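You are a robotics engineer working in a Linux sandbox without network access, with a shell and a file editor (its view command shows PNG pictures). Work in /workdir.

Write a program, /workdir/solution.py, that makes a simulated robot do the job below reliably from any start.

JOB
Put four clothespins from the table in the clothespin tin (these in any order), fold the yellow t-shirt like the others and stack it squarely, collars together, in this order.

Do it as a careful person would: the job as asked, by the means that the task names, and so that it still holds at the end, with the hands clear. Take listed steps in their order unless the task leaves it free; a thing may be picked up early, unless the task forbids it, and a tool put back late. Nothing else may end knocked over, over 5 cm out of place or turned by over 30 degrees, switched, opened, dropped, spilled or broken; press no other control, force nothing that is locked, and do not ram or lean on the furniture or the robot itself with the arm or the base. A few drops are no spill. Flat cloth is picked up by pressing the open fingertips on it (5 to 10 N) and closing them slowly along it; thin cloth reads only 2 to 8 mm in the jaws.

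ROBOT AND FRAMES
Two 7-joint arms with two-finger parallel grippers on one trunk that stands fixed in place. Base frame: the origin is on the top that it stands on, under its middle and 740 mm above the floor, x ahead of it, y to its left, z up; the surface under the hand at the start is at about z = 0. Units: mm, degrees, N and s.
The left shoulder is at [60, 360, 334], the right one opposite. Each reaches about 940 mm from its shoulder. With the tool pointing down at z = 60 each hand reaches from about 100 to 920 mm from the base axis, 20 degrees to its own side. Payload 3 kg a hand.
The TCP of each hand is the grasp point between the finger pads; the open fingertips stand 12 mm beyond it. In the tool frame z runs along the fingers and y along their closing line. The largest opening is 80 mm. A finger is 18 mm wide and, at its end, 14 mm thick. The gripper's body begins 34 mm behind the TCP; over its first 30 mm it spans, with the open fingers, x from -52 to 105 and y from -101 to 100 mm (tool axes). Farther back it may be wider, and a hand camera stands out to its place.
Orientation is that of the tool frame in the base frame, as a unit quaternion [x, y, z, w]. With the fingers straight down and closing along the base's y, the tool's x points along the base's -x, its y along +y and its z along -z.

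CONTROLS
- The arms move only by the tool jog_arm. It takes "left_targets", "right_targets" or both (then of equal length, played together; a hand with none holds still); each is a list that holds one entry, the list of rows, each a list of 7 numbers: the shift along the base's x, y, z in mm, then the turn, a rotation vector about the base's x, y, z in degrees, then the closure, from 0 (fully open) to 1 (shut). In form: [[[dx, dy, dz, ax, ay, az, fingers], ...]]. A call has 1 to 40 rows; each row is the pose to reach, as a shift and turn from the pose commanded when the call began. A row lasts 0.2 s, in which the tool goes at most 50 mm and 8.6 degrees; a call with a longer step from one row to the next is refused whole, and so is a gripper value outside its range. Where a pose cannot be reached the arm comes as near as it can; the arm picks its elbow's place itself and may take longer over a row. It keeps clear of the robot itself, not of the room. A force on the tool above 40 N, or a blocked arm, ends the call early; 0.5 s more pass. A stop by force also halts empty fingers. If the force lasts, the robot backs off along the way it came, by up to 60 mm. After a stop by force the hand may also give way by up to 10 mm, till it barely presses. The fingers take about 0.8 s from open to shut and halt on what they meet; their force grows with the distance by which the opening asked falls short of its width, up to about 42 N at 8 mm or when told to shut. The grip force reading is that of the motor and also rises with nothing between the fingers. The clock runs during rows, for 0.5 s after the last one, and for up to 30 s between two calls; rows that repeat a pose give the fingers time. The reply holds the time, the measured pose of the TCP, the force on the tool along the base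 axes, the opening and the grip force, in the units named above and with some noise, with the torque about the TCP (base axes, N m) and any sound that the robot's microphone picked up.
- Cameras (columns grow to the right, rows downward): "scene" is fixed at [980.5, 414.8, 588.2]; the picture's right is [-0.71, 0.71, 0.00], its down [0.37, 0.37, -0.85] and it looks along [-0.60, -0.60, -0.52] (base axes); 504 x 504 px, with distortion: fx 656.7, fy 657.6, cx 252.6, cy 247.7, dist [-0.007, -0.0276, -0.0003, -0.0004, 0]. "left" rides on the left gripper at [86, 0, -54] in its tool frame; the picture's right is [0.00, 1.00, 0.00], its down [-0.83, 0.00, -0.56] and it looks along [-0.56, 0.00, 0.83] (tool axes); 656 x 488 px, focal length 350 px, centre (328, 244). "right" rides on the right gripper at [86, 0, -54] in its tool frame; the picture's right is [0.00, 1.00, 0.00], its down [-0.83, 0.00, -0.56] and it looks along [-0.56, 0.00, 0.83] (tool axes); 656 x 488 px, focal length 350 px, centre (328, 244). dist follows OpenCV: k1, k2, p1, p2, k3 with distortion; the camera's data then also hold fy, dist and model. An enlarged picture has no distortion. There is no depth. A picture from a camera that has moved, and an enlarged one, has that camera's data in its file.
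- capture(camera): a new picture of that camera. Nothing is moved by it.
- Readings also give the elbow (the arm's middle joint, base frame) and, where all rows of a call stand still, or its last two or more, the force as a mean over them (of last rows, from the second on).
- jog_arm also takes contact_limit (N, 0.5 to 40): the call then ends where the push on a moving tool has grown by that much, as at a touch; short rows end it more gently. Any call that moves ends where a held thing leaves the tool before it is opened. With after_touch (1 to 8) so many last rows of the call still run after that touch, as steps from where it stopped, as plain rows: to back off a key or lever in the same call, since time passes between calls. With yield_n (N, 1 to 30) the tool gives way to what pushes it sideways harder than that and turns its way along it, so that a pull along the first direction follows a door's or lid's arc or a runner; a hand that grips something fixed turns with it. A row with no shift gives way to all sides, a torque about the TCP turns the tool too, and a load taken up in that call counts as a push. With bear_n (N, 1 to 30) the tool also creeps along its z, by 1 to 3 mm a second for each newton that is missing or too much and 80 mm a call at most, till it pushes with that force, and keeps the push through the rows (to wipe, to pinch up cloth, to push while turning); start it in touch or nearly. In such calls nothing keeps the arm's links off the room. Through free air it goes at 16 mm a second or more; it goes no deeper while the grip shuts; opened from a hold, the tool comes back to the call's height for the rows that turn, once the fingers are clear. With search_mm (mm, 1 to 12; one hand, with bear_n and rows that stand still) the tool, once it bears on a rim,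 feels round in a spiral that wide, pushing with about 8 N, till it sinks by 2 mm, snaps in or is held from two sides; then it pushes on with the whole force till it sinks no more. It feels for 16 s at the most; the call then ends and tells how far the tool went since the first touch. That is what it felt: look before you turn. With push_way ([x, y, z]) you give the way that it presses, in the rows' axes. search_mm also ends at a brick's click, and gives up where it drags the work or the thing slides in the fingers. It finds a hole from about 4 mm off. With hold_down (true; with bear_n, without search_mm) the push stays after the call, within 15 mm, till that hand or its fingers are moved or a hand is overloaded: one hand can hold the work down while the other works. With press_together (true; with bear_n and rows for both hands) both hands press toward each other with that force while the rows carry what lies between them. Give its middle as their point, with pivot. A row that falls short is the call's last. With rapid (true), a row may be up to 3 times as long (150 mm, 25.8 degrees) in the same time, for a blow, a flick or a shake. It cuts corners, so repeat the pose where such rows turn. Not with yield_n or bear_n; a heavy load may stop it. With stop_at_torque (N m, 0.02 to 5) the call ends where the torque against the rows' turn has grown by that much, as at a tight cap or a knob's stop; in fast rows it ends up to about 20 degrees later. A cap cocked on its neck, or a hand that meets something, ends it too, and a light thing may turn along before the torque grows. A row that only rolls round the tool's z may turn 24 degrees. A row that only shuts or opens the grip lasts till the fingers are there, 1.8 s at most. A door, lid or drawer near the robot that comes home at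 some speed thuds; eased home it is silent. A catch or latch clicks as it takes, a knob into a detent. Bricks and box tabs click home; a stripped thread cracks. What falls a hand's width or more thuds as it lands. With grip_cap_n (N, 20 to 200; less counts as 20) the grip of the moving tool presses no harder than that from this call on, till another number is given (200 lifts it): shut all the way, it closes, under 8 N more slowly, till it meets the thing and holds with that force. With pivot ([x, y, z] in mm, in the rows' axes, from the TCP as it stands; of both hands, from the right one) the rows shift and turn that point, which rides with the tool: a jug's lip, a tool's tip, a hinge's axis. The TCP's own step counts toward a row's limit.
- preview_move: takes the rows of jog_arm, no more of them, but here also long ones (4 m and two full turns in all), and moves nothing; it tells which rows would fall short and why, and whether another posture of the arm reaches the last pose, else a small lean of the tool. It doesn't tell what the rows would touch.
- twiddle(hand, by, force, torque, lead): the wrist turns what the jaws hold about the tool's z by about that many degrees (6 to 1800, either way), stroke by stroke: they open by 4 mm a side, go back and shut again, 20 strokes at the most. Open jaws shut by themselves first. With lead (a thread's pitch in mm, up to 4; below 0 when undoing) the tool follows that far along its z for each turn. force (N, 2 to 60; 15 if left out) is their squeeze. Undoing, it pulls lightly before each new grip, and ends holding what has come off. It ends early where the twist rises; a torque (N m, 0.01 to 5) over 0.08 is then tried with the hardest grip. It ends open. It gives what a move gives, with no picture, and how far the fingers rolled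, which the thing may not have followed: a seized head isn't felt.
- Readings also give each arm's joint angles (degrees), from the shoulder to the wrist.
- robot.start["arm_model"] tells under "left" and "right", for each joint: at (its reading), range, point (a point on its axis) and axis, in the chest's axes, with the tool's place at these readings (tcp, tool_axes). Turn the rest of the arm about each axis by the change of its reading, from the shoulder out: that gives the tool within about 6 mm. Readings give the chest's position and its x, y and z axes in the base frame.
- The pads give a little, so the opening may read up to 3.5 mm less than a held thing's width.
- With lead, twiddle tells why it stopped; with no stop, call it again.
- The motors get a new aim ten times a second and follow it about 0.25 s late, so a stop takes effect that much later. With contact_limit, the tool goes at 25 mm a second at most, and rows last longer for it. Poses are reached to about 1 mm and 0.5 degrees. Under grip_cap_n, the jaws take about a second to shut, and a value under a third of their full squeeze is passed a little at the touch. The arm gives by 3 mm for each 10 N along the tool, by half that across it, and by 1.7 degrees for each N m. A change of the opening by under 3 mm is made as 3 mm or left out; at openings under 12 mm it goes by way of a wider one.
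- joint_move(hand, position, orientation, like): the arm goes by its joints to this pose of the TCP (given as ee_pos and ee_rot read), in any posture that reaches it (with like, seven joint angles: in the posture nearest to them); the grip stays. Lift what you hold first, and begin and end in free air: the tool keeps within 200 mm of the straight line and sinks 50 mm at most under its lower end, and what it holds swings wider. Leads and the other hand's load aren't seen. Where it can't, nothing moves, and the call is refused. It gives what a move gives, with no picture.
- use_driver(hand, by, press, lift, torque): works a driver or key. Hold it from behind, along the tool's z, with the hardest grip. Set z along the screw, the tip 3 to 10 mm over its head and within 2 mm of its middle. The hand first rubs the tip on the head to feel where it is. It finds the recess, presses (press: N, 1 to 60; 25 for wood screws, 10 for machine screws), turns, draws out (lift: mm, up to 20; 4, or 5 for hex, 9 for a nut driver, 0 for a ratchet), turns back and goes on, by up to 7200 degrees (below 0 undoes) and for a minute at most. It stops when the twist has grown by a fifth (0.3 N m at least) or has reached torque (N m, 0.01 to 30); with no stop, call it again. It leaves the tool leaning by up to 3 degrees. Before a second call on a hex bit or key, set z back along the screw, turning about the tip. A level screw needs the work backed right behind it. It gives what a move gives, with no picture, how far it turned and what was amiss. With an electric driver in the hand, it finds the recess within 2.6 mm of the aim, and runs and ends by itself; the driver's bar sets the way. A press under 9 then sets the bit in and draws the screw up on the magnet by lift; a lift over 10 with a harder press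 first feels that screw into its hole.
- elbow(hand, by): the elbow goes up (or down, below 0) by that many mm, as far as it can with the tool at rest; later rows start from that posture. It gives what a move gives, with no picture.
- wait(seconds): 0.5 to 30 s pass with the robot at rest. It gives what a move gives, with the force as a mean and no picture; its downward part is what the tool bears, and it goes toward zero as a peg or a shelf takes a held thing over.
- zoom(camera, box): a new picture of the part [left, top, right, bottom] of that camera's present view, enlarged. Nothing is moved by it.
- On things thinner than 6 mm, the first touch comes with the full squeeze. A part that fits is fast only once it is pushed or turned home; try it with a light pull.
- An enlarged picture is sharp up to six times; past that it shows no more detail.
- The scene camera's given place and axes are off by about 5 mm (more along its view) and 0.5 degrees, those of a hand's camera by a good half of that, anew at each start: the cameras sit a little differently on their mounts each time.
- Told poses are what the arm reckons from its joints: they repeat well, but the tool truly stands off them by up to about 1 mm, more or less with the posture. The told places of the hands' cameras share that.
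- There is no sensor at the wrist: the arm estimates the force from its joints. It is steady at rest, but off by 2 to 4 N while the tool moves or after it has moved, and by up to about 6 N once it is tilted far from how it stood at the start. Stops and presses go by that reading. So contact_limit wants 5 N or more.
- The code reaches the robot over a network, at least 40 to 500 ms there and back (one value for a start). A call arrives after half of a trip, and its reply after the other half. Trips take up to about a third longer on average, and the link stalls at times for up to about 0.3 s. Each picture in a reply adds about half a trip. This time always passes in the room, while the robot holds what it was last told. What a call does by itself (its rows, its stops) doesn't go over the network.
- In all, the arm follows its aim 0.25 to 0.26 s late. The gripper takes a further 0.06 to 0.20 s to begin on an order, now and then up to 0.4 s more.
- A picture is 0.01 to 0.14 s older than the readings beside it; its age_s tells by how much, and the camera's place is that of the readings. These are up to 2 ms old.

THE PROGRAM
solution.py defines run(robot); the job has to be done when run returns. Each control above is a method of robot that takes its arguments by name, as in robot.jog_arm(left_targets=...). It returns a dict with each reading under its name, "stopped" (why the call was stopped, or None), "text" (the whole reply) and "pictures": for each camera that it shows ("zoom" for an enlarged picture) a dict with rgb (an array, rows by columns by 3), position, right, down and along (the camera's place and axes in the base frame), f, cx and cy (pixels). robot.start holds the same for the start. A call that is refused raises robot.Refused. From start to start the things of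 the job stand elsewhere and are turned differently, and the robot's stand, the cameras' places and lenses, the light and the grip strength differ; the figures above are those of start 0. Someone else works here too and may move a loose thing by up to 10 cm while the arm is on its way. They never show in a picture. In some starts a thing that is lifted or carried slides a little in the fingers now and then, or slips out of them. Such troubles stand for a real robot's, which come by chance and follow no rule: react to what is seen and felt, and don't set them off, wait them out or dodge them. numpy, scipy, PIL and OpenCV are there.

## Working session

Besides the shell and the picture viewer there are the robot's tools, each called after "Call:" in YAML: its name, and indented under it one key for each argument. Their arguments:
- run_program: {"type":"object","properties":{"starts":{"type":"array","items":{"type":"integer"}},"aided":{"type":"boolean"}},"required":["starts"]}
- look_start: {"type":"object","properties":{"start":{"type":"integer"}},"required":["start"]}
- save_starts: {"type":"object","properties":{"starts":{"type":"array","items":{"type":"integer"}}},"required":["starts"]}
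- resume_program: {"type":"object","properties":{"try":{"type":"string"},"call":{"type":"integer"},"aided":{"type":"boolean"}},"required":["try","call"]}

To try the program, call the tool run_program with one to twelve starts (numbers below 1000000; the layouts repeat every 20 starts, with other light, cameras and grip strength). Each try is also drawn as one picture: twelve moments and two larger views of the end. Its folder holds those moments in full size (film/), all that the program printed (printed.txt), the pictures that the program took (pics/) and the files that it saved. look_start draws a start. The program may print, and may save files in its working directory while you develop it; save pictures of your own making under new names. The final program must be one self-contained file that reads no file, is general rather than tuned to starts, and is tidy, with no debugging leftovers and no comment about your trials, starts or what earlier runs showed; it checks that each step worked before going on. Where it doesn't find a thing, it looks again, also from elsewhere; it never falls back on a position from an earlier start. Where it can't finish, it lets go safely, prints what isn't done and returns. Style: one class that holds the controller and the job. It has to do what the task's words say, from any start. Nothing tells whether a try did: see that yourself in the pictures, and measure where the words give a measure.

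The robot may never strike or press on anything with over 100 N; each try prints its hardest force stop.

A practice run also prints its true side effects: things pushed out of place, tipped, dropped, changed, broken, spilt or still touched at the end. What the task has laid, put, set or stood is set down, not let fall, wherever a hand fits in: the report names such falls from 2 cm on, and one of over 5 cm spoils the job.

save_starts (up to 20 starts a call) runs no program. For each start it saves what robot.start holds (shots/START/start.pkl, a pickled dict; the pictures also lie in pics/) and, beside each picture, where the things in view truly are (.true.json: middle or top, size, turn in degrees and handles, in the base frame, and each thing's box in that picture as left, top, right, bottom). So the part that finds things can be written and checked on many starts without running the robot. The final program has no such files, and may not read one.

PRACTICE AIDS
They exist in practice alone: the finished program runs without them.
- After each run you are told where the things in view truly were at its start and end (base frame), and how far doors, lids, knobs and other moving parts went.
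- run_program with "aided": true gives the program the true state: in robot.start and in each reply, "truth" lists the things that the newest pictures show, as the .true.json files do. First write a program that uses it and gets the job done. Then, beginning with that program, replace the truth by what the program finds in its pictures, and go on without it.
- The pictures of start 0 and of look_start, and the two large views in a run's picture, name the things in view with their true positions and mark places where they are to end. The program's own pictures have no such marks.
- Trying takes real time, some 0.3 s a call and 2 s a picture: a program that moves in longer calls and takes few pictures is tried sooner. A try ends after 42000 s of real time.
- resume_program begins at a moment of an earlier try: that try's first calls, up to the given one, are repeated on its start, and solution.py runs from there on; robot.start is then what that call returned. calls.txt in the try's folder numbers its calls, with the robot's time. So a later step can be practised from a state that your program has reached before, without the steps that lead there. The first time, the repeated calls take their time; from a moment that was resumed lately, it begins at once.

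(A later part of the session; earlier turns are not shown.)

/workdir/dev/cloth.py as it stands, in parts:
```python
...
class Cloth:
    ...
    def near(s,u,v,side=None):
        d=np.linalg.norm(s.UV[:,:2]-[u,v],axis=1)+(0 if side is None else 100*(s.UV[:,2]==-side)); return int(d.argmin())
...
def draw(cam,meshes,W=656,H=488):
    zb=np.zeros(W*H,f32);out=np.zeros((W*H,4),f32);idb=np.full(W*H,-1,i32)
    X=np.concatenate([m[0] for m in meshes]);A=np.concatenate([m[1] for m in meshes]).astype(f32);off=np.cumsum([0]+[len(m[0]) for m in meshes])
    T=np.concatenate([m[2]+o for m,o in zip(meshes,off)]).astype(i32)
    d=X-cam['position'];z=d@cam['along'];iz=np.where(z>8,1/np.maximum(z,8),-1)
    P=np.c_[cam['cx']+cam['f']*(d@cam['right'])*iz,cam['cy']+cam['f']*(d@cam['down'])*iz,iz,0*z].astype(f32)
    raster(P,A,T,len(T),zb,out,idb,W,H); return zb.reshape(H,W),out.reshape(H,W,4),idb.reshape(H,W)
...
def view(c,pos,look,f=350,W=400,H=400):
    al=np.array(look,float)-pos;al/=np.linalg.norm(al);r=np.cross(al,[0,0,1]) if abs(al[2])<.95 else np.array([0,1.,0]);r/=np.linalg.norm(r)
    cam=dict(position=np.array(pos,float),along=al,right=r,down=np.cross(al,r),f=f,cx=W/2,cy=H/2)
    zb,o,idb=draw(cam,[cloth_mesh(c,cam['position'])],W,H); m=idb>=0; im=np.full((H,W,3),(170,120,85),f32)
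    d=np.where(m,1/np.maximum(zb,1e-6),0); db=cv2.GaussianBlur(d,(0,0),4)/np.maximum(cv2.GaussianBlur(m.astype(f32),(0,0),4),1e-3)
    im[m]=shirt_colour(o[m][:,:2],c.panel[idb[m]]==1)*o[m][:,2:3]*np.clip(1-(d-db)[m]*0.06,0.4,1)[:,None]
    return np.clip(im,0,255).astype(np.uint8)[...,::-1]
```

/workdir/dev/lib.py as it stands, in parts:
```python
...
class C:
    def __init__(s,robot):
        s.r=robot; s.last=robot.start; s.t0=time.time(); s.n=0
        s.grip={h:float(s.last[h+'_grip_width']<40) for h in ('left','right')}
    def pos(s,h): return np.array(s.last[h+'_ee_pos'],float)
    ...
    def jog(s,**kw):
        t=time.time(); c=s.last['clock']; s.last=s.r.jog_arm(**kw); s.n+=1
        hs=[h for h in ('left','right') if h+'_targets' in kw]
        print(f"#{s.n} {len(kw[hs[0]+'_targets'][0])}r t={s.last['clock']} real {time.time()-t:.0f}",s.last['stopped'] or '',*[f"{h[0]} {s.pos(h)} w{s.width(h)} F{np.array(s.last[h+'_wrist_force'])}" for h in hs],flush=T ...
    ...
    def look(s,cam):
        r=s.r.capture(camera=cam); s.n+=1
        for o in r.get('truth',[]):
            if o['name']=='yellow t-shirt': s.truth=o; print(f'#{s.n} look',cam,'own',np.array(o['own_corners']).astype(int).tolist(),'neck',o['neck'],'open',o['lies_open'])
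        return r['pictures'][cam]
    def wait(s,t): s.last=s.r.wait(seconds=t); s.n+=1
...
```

View /tmp/a.png

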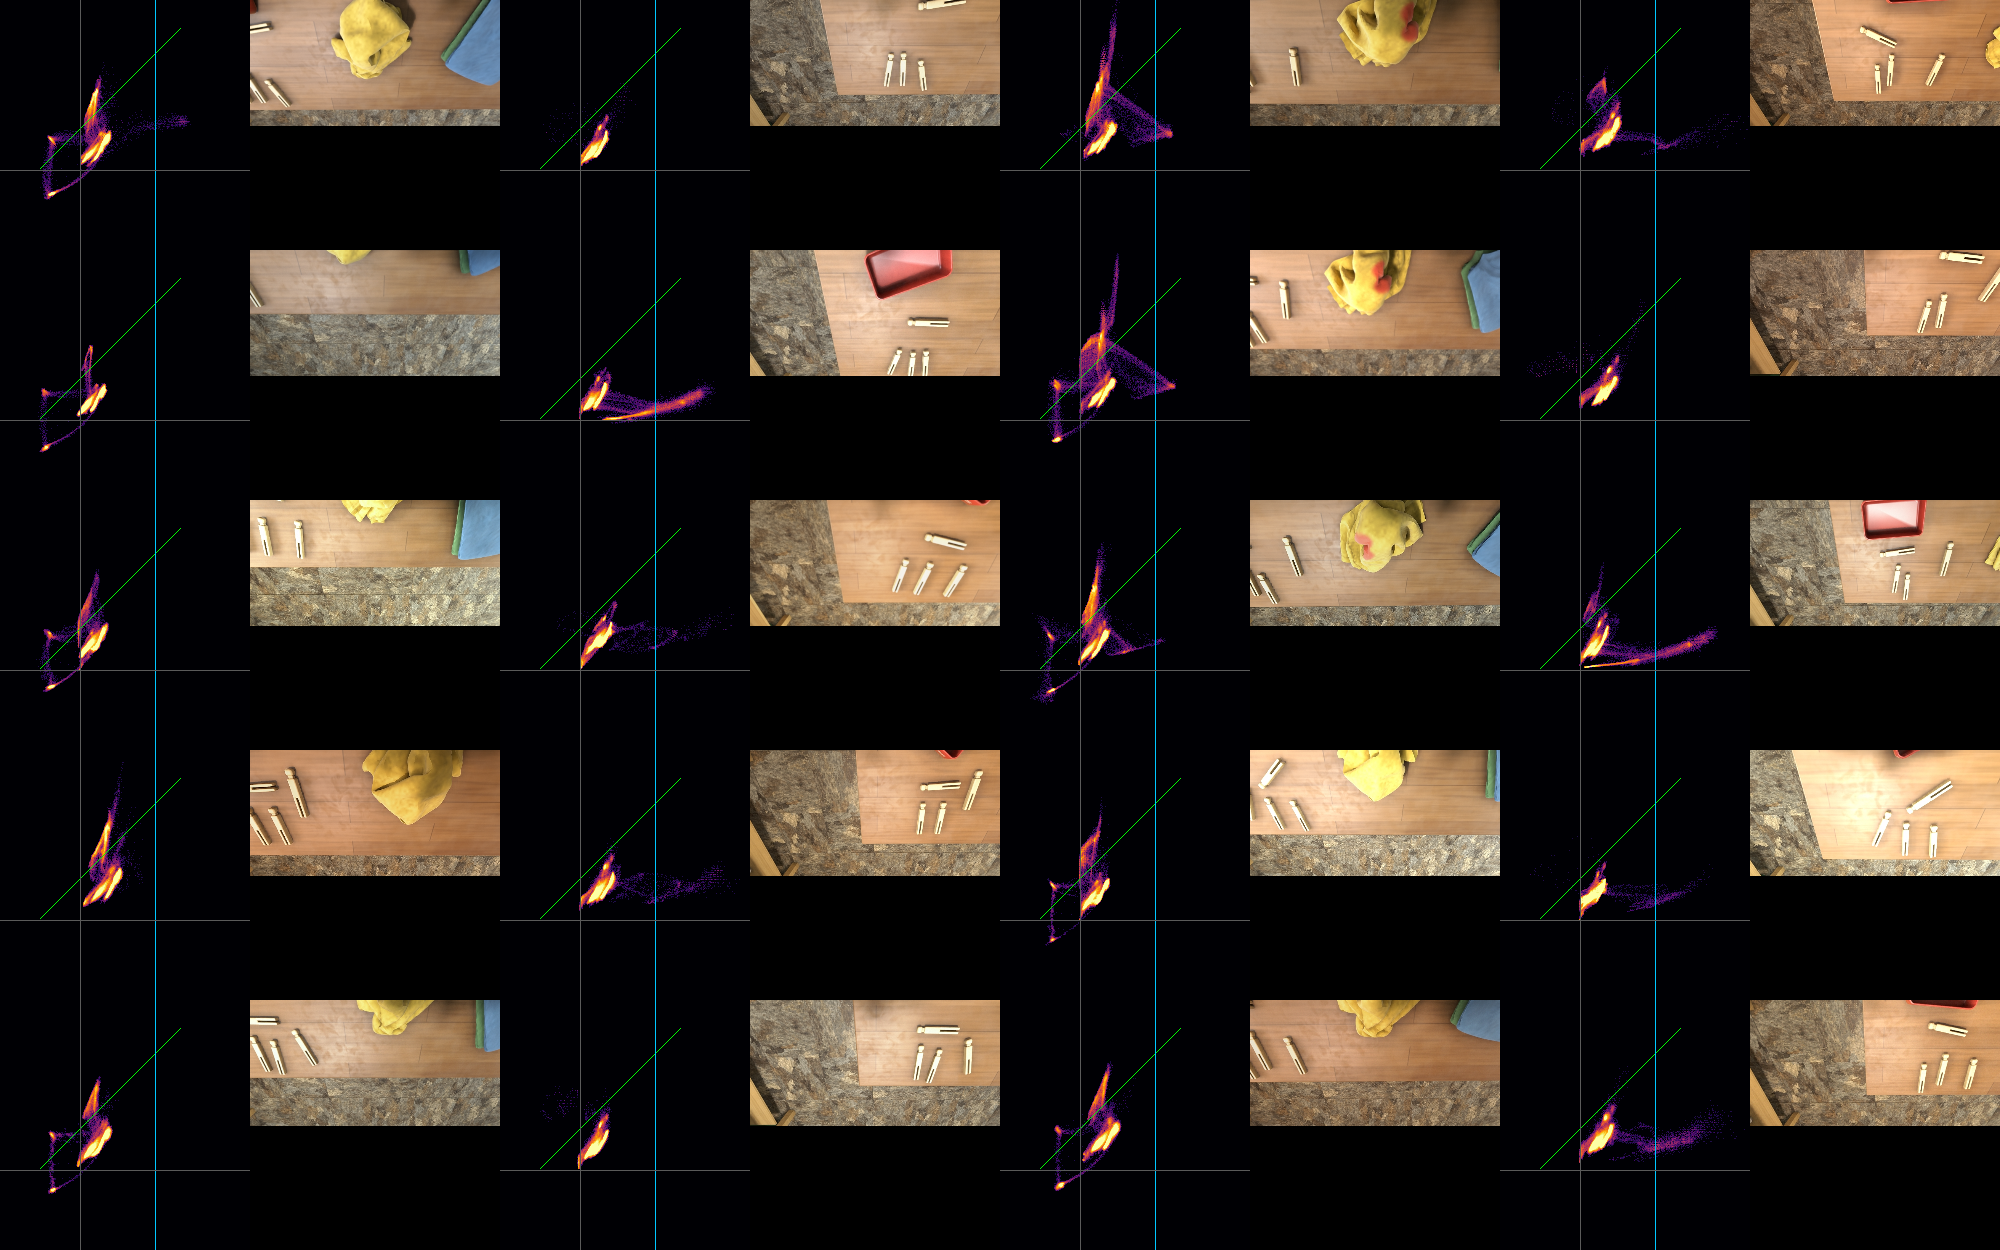

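```bash
cd /workdir; cat > dev/job.py <<'E'
"""Put the clothespins in their tin, then fold the yellow t-shirt and stack it on the pile.

Lengths are in mm and angles in degrees, in the base frame.  A hand's yaw is the heading from
its camera to its fingers; the fingers close across that heading.
"""
import cv2
import numpy as np
from scipy.spatial.transform import Rotation

SIDE = {'left': 1, 'right': -1}
SHOULDER = np.array([60.0, 360.0, 333.0])
CAMERA = np.array([86.0, 0.0, -54.0])
FINGER_ROW = 330                        # below this row a hand camera shows the fingers
TIP = 12                                # height of the TCP when the fingertips touch the table
TABLE = (130, 724, -404, 714)           # the part of the table top to work on: x and y limits
PIN = (106, 16)
TIN = (150, 85)
TIN_HEIGHT = 50
TIN_PARK = np.array([345.0, -350.0])
PILE = (229, 189)
PILE_HEIGHT = 42


class Housework:
    """The controller of both arms and the job they do."""

    def __init__(self, robot):
        self.robot = robot
        self.now = robot.start
        self.aim = {hand: dict(at=self.place(hand), yaw=0.0, pitch=None, opening=80.0)
                    for hand in SIDE}
        self.camera_shift = {hand: self.finger_offset(robot.start['pictures'][hand])
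                             for hand in SIDE}
        self.tin = None
        self.tin_home = None
        self.pile = None

    # ------------------------------------------------------------------ geometry

    @staticmethod
    def way(heading):
        """The unit vector in the table's plane with this heading."""
        return np.array([np.cos(np.radians(heading)), np.sin(np.radians(heading))])

    @staticmethod
    def heading(vector):
        return np.degrees(np.arctan2(vector[1], vector[0]))

    @staticmethod
    def nearest(angle, to, period=180):
        """The angle, give or take whole periods, that lies nearest to another."""
        return to + (angle - to + period / 2) % period - period / 2

    @staticmethod
    def upright(yaw, pitch=0):
        """Fingers down; a positive pitch swings them toward the camera's side."""
        return Rotation.from_euler('ZY', [yaw, pitch + 180], degrees=True)

    def orientation(self, hand, at, yaw, pitch):
        """The tool's orientation; with no pitch given it leans as little as its reach needs."""
        if pitch is not None:
            return self.upright(yaw, pitch)
        out = np.array(at[:2]) - SHOULDER[:2] * (1, SIDE[hand])
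        leans = np.radians(sorted(range(-50, 70), key=abs))
        wrist_out = np.linalg.norm(out) - 207 * np.sin(leans) - 88 * np.cos(leans)
        wrist_up = at[2] + 207 * np.cos(leans) - 88 * np.sin(leans) - SHOULDER[2]
        span = np.hypot(wrist_out, wrist_up)
        lean = leans[np.argmax((wrist_out > 170) & (span > 215) & (span < 675))]
        axis = np.array([out[1], -out[0], 0]) / np.linalg.norm(out)
        return Rotation.from_rotvec(axis * lean) * self.upright(yaw)

    # ------------------------------------------------------------------ moving

    def place(self, hand):
        return np.array(self.now[hand + '_ee_pos'], float)

    def turn(self, hand):
        return Rotation.from_quat(self.now[hand + '_ee_rot'])

    def width(self, hand):
        return self.now[hand + '_grip_width']

    def jog(self, rows, **options):
        """Play rows for one hand or both; tells whether the call ran to its end."""
        targets = {hand + '_targets': [np.asarray(r, float).tolist()] for hand, r in rows.items()}
        self.now = self.robot.jog_arm(**targets, **options)
        return not self.now['stopped']

    def move(self, *legs, step=46, **options):
        """Go through legs, each {hand: changes to its aim}; tells whether no touch ended it.

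        Only a move with a contact limit may be stopped.  Any other stop, and falling short
        of the goal, is an error.
        """
        hands = [hand for hand in SIDE if any(hand in leg for leg in legs)]
        track = {hand: [(self.place(hand), self.turn(hand), self.aim[hand]['opening'])]
                 for hand in hands}
        for leg in legs:
            spans = {}
            for hand in hands:
                aim = self.aim[hand]
                at, turn, opening = track[hand][-1]
                if hand in leg:
                    aim.update(leg[hand])
                if {'at', 'yaw', 'pitch'} & set(leg.get(hand, ())):
                    goal = self.orientation(hand, aim['at'], aim['yaw'], aim['pitch'])
                    spans[hand] = (aim['at'] - at, (goal * turn.inv()).as_rotvec(),
                                   aim['opening'] - opening)
                else:
                    spans[hand] = (np.zeros(3), np.zeros(3), aim['opening'] - opening)
            count = int(max(max(np.linalg.norm(shift) / step, np.degrees(np.linalg.norm(spin)) / 8.3)
                            for shift, spin, _ in spans.values())) + 1
            for hand, (shift, spin, widen) in spans.items():
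                at, turn, opening = track[hand][-1]
                track[hand] += [(at + shift * t, Rotation.from_rotvec(spin * t) * turn,
                                 opening + widen * t) for t in np.arange(1, count + 1) / count]
        for first in range(0, len(track[hands[0]]) - 1, 40):
            rows = {}
            for hand in hands:
                (start, facing, _), *poses = track[hand][first:first + 41]
                rows[hand] = [[*(at - start), *(turn * facing.inv()).as_rotvec(degrees=True),
                               np.clip(1 - opening / 80, 0, 1)] for at, turn, opening in poses]
            if not self.jog(rows, **options):
                for hand in hands:
                    self.aim[hand]['at'] = self.place(hand)
                if 'contact_limit' in options:
                    return False
                raise RuntimeError('a move was stopped: %s' % self.now['stopped'])
        for hand in hands:
            if np.linalg.norm(self.place(hand) - track[hand][-1][0]) > 20:
                raise RuntimeError('the %s hand fell short of its goal' % hand)
        return True

    def above(self, hand, height, **changes):
        """An aim straight over the hand's present one."""
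        return dict(at=(*self.aim[hand]['at'][:2], height), **changes)

    def camera_at(self, at, pitch=30):
        """An aim that puts the hand's camera at a place; at pitch 30 it looks straight down."""
        return dict(at=at - self.upright(0, pitch).apply(CAMERA), yaw=0, pitch=pitch)

    @staticmethod
    def aside(hand, yaw=60):
        """An aim out of the other hand's way and out of its view."""
        return dict(at=(390, 390 * SIDE[hand], 290), yaw=-yaw * SIDE[hand], pitch=None)

    def raise_elbows(self):
        """Bring back an elbow that has swung out of its arm's upright plane."""
        for hand in SIDE:
            shoulder = SHOULDER * (1, SIDE[hand], 1)
            wrist = self.place(hand) - self.turn(hand).apply([0, 0, 207]) - shoulder
            across = self.way(self.heading(wrist) + 90)
            if abs((self.now[hand + '_elbow'] - shoulder)[:2] @ across) > 130:
                self.now = self.robot.elbow(hand=hand, by=200)

    # ------------------------------------------------------------------ seeing

    @staticmethod
    def finger_offset(picture):
        """How far the camera sits off the fingers' middle, from their mirror line."""
        grey = np.log(cv2.GaussianBlur(picture['rgb'], (0, 0), 1.2).mean(2) + 10)
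        edges = np.clip(cv2.Sobel(grey, -1, 1, 0)[345:430], -0.5, 0.5)
        shifts = np.arange(-40, 41)
        likeness = [-(edges * np.roll(edges[:, ::-1], shift, 1)).sum() for shift in shifts]
        return (shifts[np.argmax(likeness)] - 1) / 2 * 105 / picture['f']

    def look(self, hand):
        picture = dict(self.robot.capture(camera=hand)['pictures'][hand])
        picture['position'] = picture['position'] - picture['right'] * self.camera_shift[hand]
        return picture

    @staticmethod
    def from_above(picture, height, area=TABLE, cell=2):
        """The picture on a level plane: log colours, which cells it shows, and their places."""
        grid = np.stack(np.meshgrid(np.arange(area[0], area[1], cell),
                                    np.arange(area[2], area[3], cell), indexing='ij'), -1)
        rays = np.dstack([grid, np.full(grid.shape[:2], height)]) - picture['position']
        depth = np.maximum(rays @ picture['along'], 1)
        column = (picture['cx'] + picture['f'] * (rays @ picture['right']) / depth).astype('f4')
        row = (picture['cy'] + picture['f'] * (rays @ picture['down']) / depth).astype('f4')
        seen = (column > 1) & (column < picture['rgb'].shape[1] - 2) & (row > 1) & (row < FINGER_ROW)
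        rgb = cv2.remap(cv2.GaussianBlur(picture['rgb'], (0, 0), 0.7), column, row, cv2.INTER_LINEAR)
        seen &= (grid[..., 0] < TABLE[1] + 12) & (grid[..., 1] > TABLE[2] - 8)
        return np.log(rgb.astype('f4') + 6), seen, grid.astype(float)

    @staticmethod
    def tints(colours, seen):
        """How much redder and how much less blue than the table's wood each cell is."""
        red, warm = colours[..., 0] - colours[..., 1], colours[..., 1] - colours[..., 2]
        wood = seen & (red > 0.08) & (red < 0.55) & (warm - red < 0.25)
        if not wood.any():
            return red - 0.25, warm - 0.3
        return red - np.median(red[wood]), warm - np.median(warm[wood])

    def find_boxes(self, field, grid, size, rim, headings):
        """Rate each cell as the middle of a rectangle that is set inside its rim and clear outside."""
        cell = grid[1, 0, 0] - grid[0, 0, 0]
        reach = int((np.hypot(*size) / 2 + rim + 6) / cell)
        offsets = np.dstack(np.mgrid[-reach:reach + 1, -reach:reach + 1]) * cell
        scores = []
        for heading in headings:
            outside = np.maximum(abs(offsets @ self.way(heading)) - size[0] / 2,
                                 abs(offsets @ self.way(heading + 90)) - size[1] / 2)
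            inner, outer = (np.clip((rim / 2 - abs(outside - middle)) / cell + 0.5, 0, 1)
                            for middle in (-rim / 2, rim / 2 + 1))
            kernel = (inner / inner.sum() - outer / outer.sum()).astype('f4')
            scores.append(cv2.filter2D(field.astype('f4'), -1, kernel,
                                       borderType=cv2.BORDER_CONSTANT))
        return np.max(scores, 0), np.asarray(headings)[np.argmax(scores, 0)]

    def find_box(self, field, grid, size, rim, least):
        """The middle and heading of the best such rectangle, or None if it rates too low."""
        headings = np.arange(0, 180, 4.0)
        for _ in range(2):
            score, heading = self.find_boxes(field, grid, size, rim, headings)
            best = np.unravel_index(score.argmax(), score.shape)
            headings = heading[best] + np.arange(-3, 4.0)
        return (grid[best], heading[best]) if score[best] > least else None

    def within(self, grid, box, size, margin):
        """Which places lie in a rectangle, given by its middle and heading, or near it."""
        offsets = grid - box[0]
        return ((abs(offsets @ self.way(box[1])) < size[0] / 2 + margin)
                & (abs(offsets @ self.way(box[1] + 90)) < size[1] / 2 + margin))

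    @staticmethod
    def around(middle, reach):
        return middle[0] - reach, middle[0] + reach, middle[1] - reach, middle[1] + reach

    def find_tin(self, picture, area=(200, 730, -420, 200)):
        colours, seen, grid = self.from_above(picture, TIN_HEIGHT, area)
        red, _ = self.tints(colours, seen)
        return self.find_box(np.clip((red - 0.15) / 0.2, 0, 1) * seen, grid, TIN, 6, 0.42)

    def find_pins(self, picture, area=TABLE, cell=2, headings=np.arange(0, 180, 4.0)):
        """The middle and heading of each clothespin that lies on the table outside the tin."""
        colours, seen, grid = self.from_above(picture, PIN[1] / 2, area, cell)
        levels = np.uint8(colours * 45)
        levels[~seen] = np.median(levels[seen], 0)
        lift = colours - cv2.medianBlur(levels, 80 // cell + 1) / 45
        light = lift[..., 1] + lift[..., 2]
        pale = np.clip(2 * np.minimum(light, 3 * (light - 2 * lift[..., 0])), 0, 1) * seen
        score, heading = self.find_boxes(pale, grid, PIN, 8, headings)
        score[self.within(grid, self.tin, TIN, 5)] = 0
        pins = []
        while score.max() > 0.5:
            best = np.unravel_index(score.argmax(), score.shape)
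            pins.append((grid[best], heading[best]))
            score[self.within(grid, pins[-1], (160, 0), 14)] = 0
        return pins

    def find_pile(self, picture):
        """The top shirt's middle and the heading of its collar."""
        colours, seen, grid = self.from_above(picture, PILE_HEIGHT - 4, (200, 740, 150, 730))
        blue = (colours[..., 2] - colours[..., 0] > 0.2) & seen
        pile = self.find_box(blue, grid, PILE, 16, 0.5)
        if pile is None:
            return None
        shade = colours[..., 2]
        lines = abs(cv2.GaussianBlur(shade, (0, 0), 1) - cv2.GaussianBlur(shade, (0, 0), 3))
        ends = (pile[1], pile[1] + 180)
        marks = [lines[self.within(grid, (pile[0] + 68 * self.way(end), end), (50, 110), 0)].mean()
                 for end in ends]
        return pile[0], ends[np.argmax(marks)]

    def find_shirt(self, picture, height=5):
        """The places that the yellow shirt covers, and those of its red print."""
        colours, seen, grid = self.from_above(picture, height, (130, 780, -420, 714))
        red, warm = self.tints(colours, seen)
        yellow = (warm - red > 0.22) & (warm > 0.12) & (red > -0.4) & (colours[..., 0] > 3.3)
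        ink = (red > 0.25) & ~self.within(grid, self.tin, TIN, 45)
        mask = cv2.morphologyEx(np.uint8((yellow | ink) & seen), cv2.MORPH_CLOSE, np.ones((3, 3)))
        mask = cv2.morphologyEx(mask, cv2.MORPH_OPEN, np.ones((3, 3)))
        outlines = cv2.findContours(mask, cv2.RETR_EXTERNAL, cv2.CHAIN_APPROX_NONE)[0]
        mask[:] = 0
        if outlines:
            cv2.drawContours(mask, [max(outlines, key=cv2.contourArea)], 0, 1, cv2.FILLED)
        if mask.sum() < 1500:
            raise RuntimeError('the yellow shirt is not in view')
        return grid[mask > 0], grid[(mask > 0) & ink]

    # ------------------------------------------------------------------ clothespins

    def survey_pins(self, at=(500, -150, 440)):
        """Look down with the right hand; finds the tin anew and gives the loose pins."""
        self.move({'right': self.camera_at(at, 24), 'left': self.aside('left')})
        picture = self.look('right')
        tin = self.find_tin(picture)
        if tin is None:
            return None
        self.tin = tin
        return self.find_pins(picture)

    def room_beside(self, pin, others):
        """The distance from a pin's middle to the nearest other pin."""
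        along = np.linspace(-0.5, 0.5, 12)[:, None] * PIN[0]
        return min([np.linalg.norm(middle + along * self.way(heading) - pin[0], axis=1).min()
                    for middle, heading in others] + [100])

    def take_pin(self, pin):
        """Pick up a pin after a close look at it; tells whether it is in the fingers."""
        yaw = self.nearest(pin[1], 45)
        self.move({'right': dict(at=(*pin[0], 105), yaw=yaw, pitch=0, opening=30)})
        found = self.find_pins(self.look('right'), self.around(pin[0], 90), 1,
                               yaw + np.arange(-10, 11, 2.0))
        found = [near for near in found if np.linalg.norm(near[0] - pin[0]) < 22]
        if not found:
            return False
        middle, yaw = found[0]
        self.move({'right': dict(at=(*middle, 60), yaw=yaw)}, {'right': dict(at=(*middle, 34))})
        self.move({'right': self.above('right', TIP + 4)}, contact_limit=8)
        if self.place('right')[2] < TIP + 9:
            self.move({'right': dict(opening=0)}, grip_cap_n=200)
        held = self.aim['right']['opening'] == 0 and 10 < self.width('right') < 21
        if not held:
            self.move({'right': dict(opening=30)}, {'right': self.above('right', 90)})
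        return held

    def put_pin(self, lane):
        """Set the held pin down along the tin, in the lane to one side of its middle."""
        def over_lane(height):
            yaw = self.nearest(self.tin[1], 60)
            middle = self.tin[0] + lane * 9.5 * self.way(yaw + 90)
            return {'right': dict(at=(*middle, height), yaw=yaw, pitch=0)}

        self.move({'right': self.above('right', 90)}, over_lane(95))
        tin = self.find_tin(self.look('right'), self.around(self.tin[0], 120))
        if tin is None or np.linalg.norm(tin[0] - self.tin[0]) > 10:
            if self.survey_pins() is None:
                raise RuntimeError('the tin is not in view')
            self.move(over_lane(130))
        self.move(over_lane(70))
        self.move(over_lane(24), contact_limit=6)
        if self.place('right')[2] > 64 or self.width('right') < 10:
            raise RuntimeError('the pin did not go into the tin')
        self.move({'right': dict(opening=24)}, {'right': self.above('right', 100)})

    def fill_tin(self):
        """Put the pins in the tin, until a look from above shows none outside it."""
        views = [(500, -150, 440), (560, -60, 520), (460, -240, 520)]
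        pins, placed, misses = [], 0, 0
        for _ in range(16):
            try:
                if not pins:
                    pins = self.survey_pins(views[misses % len(views)])
                    if not pins:
                        misses += 1
                        if pins is not None and (placed >= 4 or misses > len(views)):
                            return placed >= 4
                        continue
                rooms = [self.room_beside(pin, pins[:i] + pins[i + 1:]) for i, pin in enumerate(pins)]
                if self.take_pin(pins.pop(int(np.argmax(rooms)))):
                    self.put_pin(1 if placed % 2 else -1)
                    placed += 1
                else:
                    pins = []
            except (RuntimeError, self.robot.Refused) as trouble:
                print('Clothespins:', trouble)
                self.let_go()
                pins = []
        return False

    def slide_tin(self, middle, heading):
        """Slide the tin by its long wall to a place and heading, and check that it is there."""
        for _ in range(4):
            if np.linalg.norm(self.tin[0] - middle) < 14:
                if abs(self.nearest(self.tin[1], heading) - heading) < 10:
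                    return True
            goal = self.nearest(heading, 45)
            yaw = self.nearest(self.tin[1], goal)

            def by_wall(at, yaw, height=47, **changes):
                wall = at + (TIN[1] / 2 - 2) * self.way(yaw + 90) + 20 * self.way(yaw)
                return {'right': dict(at=(*wall, height), yaw=yaw, pitch=0, **changes)}

            def inland(at):
                return np.array([at[0], max(at[1], TABLE[2] + 105)])

            self.move(by_wall(self.tin[0], yaw, 110, opening=26), by_wall(self.tin[0], yaw, 68))
            if self.move(by_wall(self.tin[0], yaw), contact_limit=8):
                self.move({'right': dict(opening=0)})
                self.move(by_wall(inland(self.tin[0]), yaw), by_wall(inland(middle), goal),
                          by_wall(middle, goal), {'right': dict(opening=24)}, step=30)
            self.move({'right': self.above('right', 110)},
                      {'right': self.camera_at((max(middle[0], 400), middle[1] + 40, 330), 24)})
            tin = self.find_tin(self.look('right'))
            if tin is not None:
                self.tin = tin
            elif self.survey_pins() is None:
                break
        return False

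    # ------------------------------------------------------------------ handling cloth

    def overview(self):
        """Clear the hands away and look down on the whole table."""
        self.move({'left': self.camera_at((480, 70, 590), 24), 'right': self.aside('right')})
        self.raise_elbows()
        return self.look('left')

    def tip(self, cloth, heading, inset=20):
        """A spot just inside the cloth's farthest point along a heading, and the way inward."""
        reach = cloth @ self.way(heading)
        ends = cloth[reach > reach.max() - 3]
        end = ends[np.linalg.norm(ends - ends.mean(0), axis=1).argmin()]
        inward = self.heading(cloth[np.linalg.norm(cloth - end, axis=1) < 45].mean(0) - end)
        return end + inset * self.way(inward), inward

    def pinch(self, spots, height=0, opening=36):
        """Pinch up cloth at {hand: (place, yaw)}; tells whether every hand holds some."""
        self.move({hand: dict(at=(*at, height + 85), yaw=yaw, pitch=0, opening=opening)
                   for hand, (at, yaw) in spots.items()},
                  {hand: dict(at=(*at, height + TIP + 8)) for hand, (at, _) in spots.items()})
        gaps = [opening, *np.linspace(opening, 12, 5)[1:], 0]
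        rows = [[0.2 * (i % 2), 0, 0, 0, 0, 0, 1 - gap / 80] for i, gap in enumerate(gaps)]
        self.jog({hand: rows for hand in spots}, bear_n=7)
        for hand in spots:
            self.aim[hand].update(at=self.place(hand), opening=0)
        return all(self.width(hand) > 0.3 for hand in spots)

    def release(self, *hands):
        """The legs that open the fingers and lift them off the cloth."""
        return ({hand: dict(opening=40) for hand in hands},
                {hand: self.above(hand, self.aim[hand]['at'][2] + 85) for hand in hands})

    def let_go(self):
        """Set down whatever the hands hold, on the table, and lift them clear."""
        for hand in SIDE:
            self.aim[hand].update(at=self.place(hand), pitch=None)
        holding = [hand for hand in SIDE if self.aim[hand]['opening'] == 0 or self.width(hand) < 18]
        if holding:
            shift = min(0, 620 - max(self.place(hand)[0] for hand in holding))
            self.move({hand: dict(at=self.place(hand) + (shift, 0, 0), opening=0) for hand in holding})
            self.move({hand: self.above(hand, min(self.place(hand)[2], 80)) for hand in holding})
            self.move({hand: self.above(hand, TIP + 10) for hand in holding}, contact_limit=8)
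            self.move({hand: dict(opening=30) for hand in holding})
        self.move({hand: self.above(hand, max(self.place(hand)[2], 130)) for hand in SIDE})

    def lay_strip(self, hand, other):
        """Hang the shirt from one hand and lay it out across the table, the other hand looking."""
        side = SIDE[hand]
        self.move({hand: self.above(hand, 200, pitch=None), other: self.aside(other, 90)},
                  {hand: dict(at=(560, -side * 245, 530), yaw=-side * 90)},
                  {hand: dict(at=(560, side * 20, 275))},
                  {hand: dict(at=(560, side * 285, 26)),
                   other: dict(at=(560, -side * 235, 300), yaw=side * 90, pitch=0)})
        return self.find_shirt(self.look(other))[0]

    def hold_longest(self, cloth):
        """Take the lowest point in turns, until the hands hold the shirt's far-apart ends."""
        hand, other = 'left', 'right'
        middle = cloth.mean(0)
        self.move({hand: dict(at=(*middle, 170), yaw=0, pitch=0, opening=50)},
                  {hand: dict(at=(*middle, 75))}, {hand: dict(opening=0)})
        if self.width(hand) < 0.5:
            self.move({hand: dict(opening=40)})
            if not self.pinch({hand: (self.tip(cloth, 90)[0], -90)}):
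                return False
        for turn in range(4):
            cloth = self.lay_strip(hand, other)
            spot, _ = self.tip(cloth, 90 * SIDE[other])
            if not self.pinch({other: (spot, -90 * SIDE[other])}):
                return False
            length = np.linalg.norm(self.place(hand) - self.place(other))
            if turn and length > 450 - 20 * turn:
                return True
            self.move(*self.release(hand))
            hand, other = other, hand
        return False

    def pair(self, x, height, span):
        """An aim for both hands, side by side across the middle of the free table."""
        return {hand: dict(at=(x, self.middle + side * span / 2, height), yaw=-90 * side, pitch=None)
                for hand, side in SIDE.items()}

    def lay(self, hang, way, longest):
        """Lift what both hands hold, pull it taut and lay it out, away from the robot or toward it."""
        span = np.linalg.norm(self.place('left') - self.place('right'))
        lift = {hand: self.above(hand, 130, pitch=None) for hand in SIDE}
        self.move(lift, self.pair(450, hang, span))
        if longest > span + 10:
            if not self.move(self.pair(450, hang, longest), contact_limit=5):
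                span = np.linalg.norm(self.place('left') - self.place('right')) - 15
            else:
                span = longest
        if way > 0:
            path = [(180, hang + 40), (290, hang - 40), (620, 70), (690, 22)]
        else:
            path = [(770, hang + 40), (765, hang - 80), (380, 70), (705 - hang, 22)]
        self.move(*(self.pair(x, height, span) for x, height in path))
        self.move(*self.release(*SIDE))

    def pinch_pair(self, first, second):
        """Pinch two spots, each given with its way inward, with the hand that is on its side."""
        spots = sorted((first, second), key=lambda spot: -spot[0][1])
        return self.pinch({hand: (at, np.clip(self.nearest(inward, -90 * side, 360) + 90 * side,
                                              -45, 45) - 90 * side)
                           for (hand, side), (at, inward) in zip(SIDE.items(), spots)})

    def carry_over(self, goals, rise):
        """Take held cloth along an arc to {hand: place} and let it go there."""
        starts = {hand: self.place(hand) for hand in goals}
        self.move(*({hand: dict(at=starts[hand] + (goal - starts[hand]) * (1 - np.cos(t)) / 2
                                + (0, 0, rise * np.sin(t))) for hand, goal in goals.items()}
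                    for t in np.linspace(0, np.pi, 9)[1:]), step=36)
        self.move(*self.release(*goals))

    def run(self):
        raise NotImplementedError


def run(robot):
    Housework(robot).run()
E
```

```text
(no output)
```

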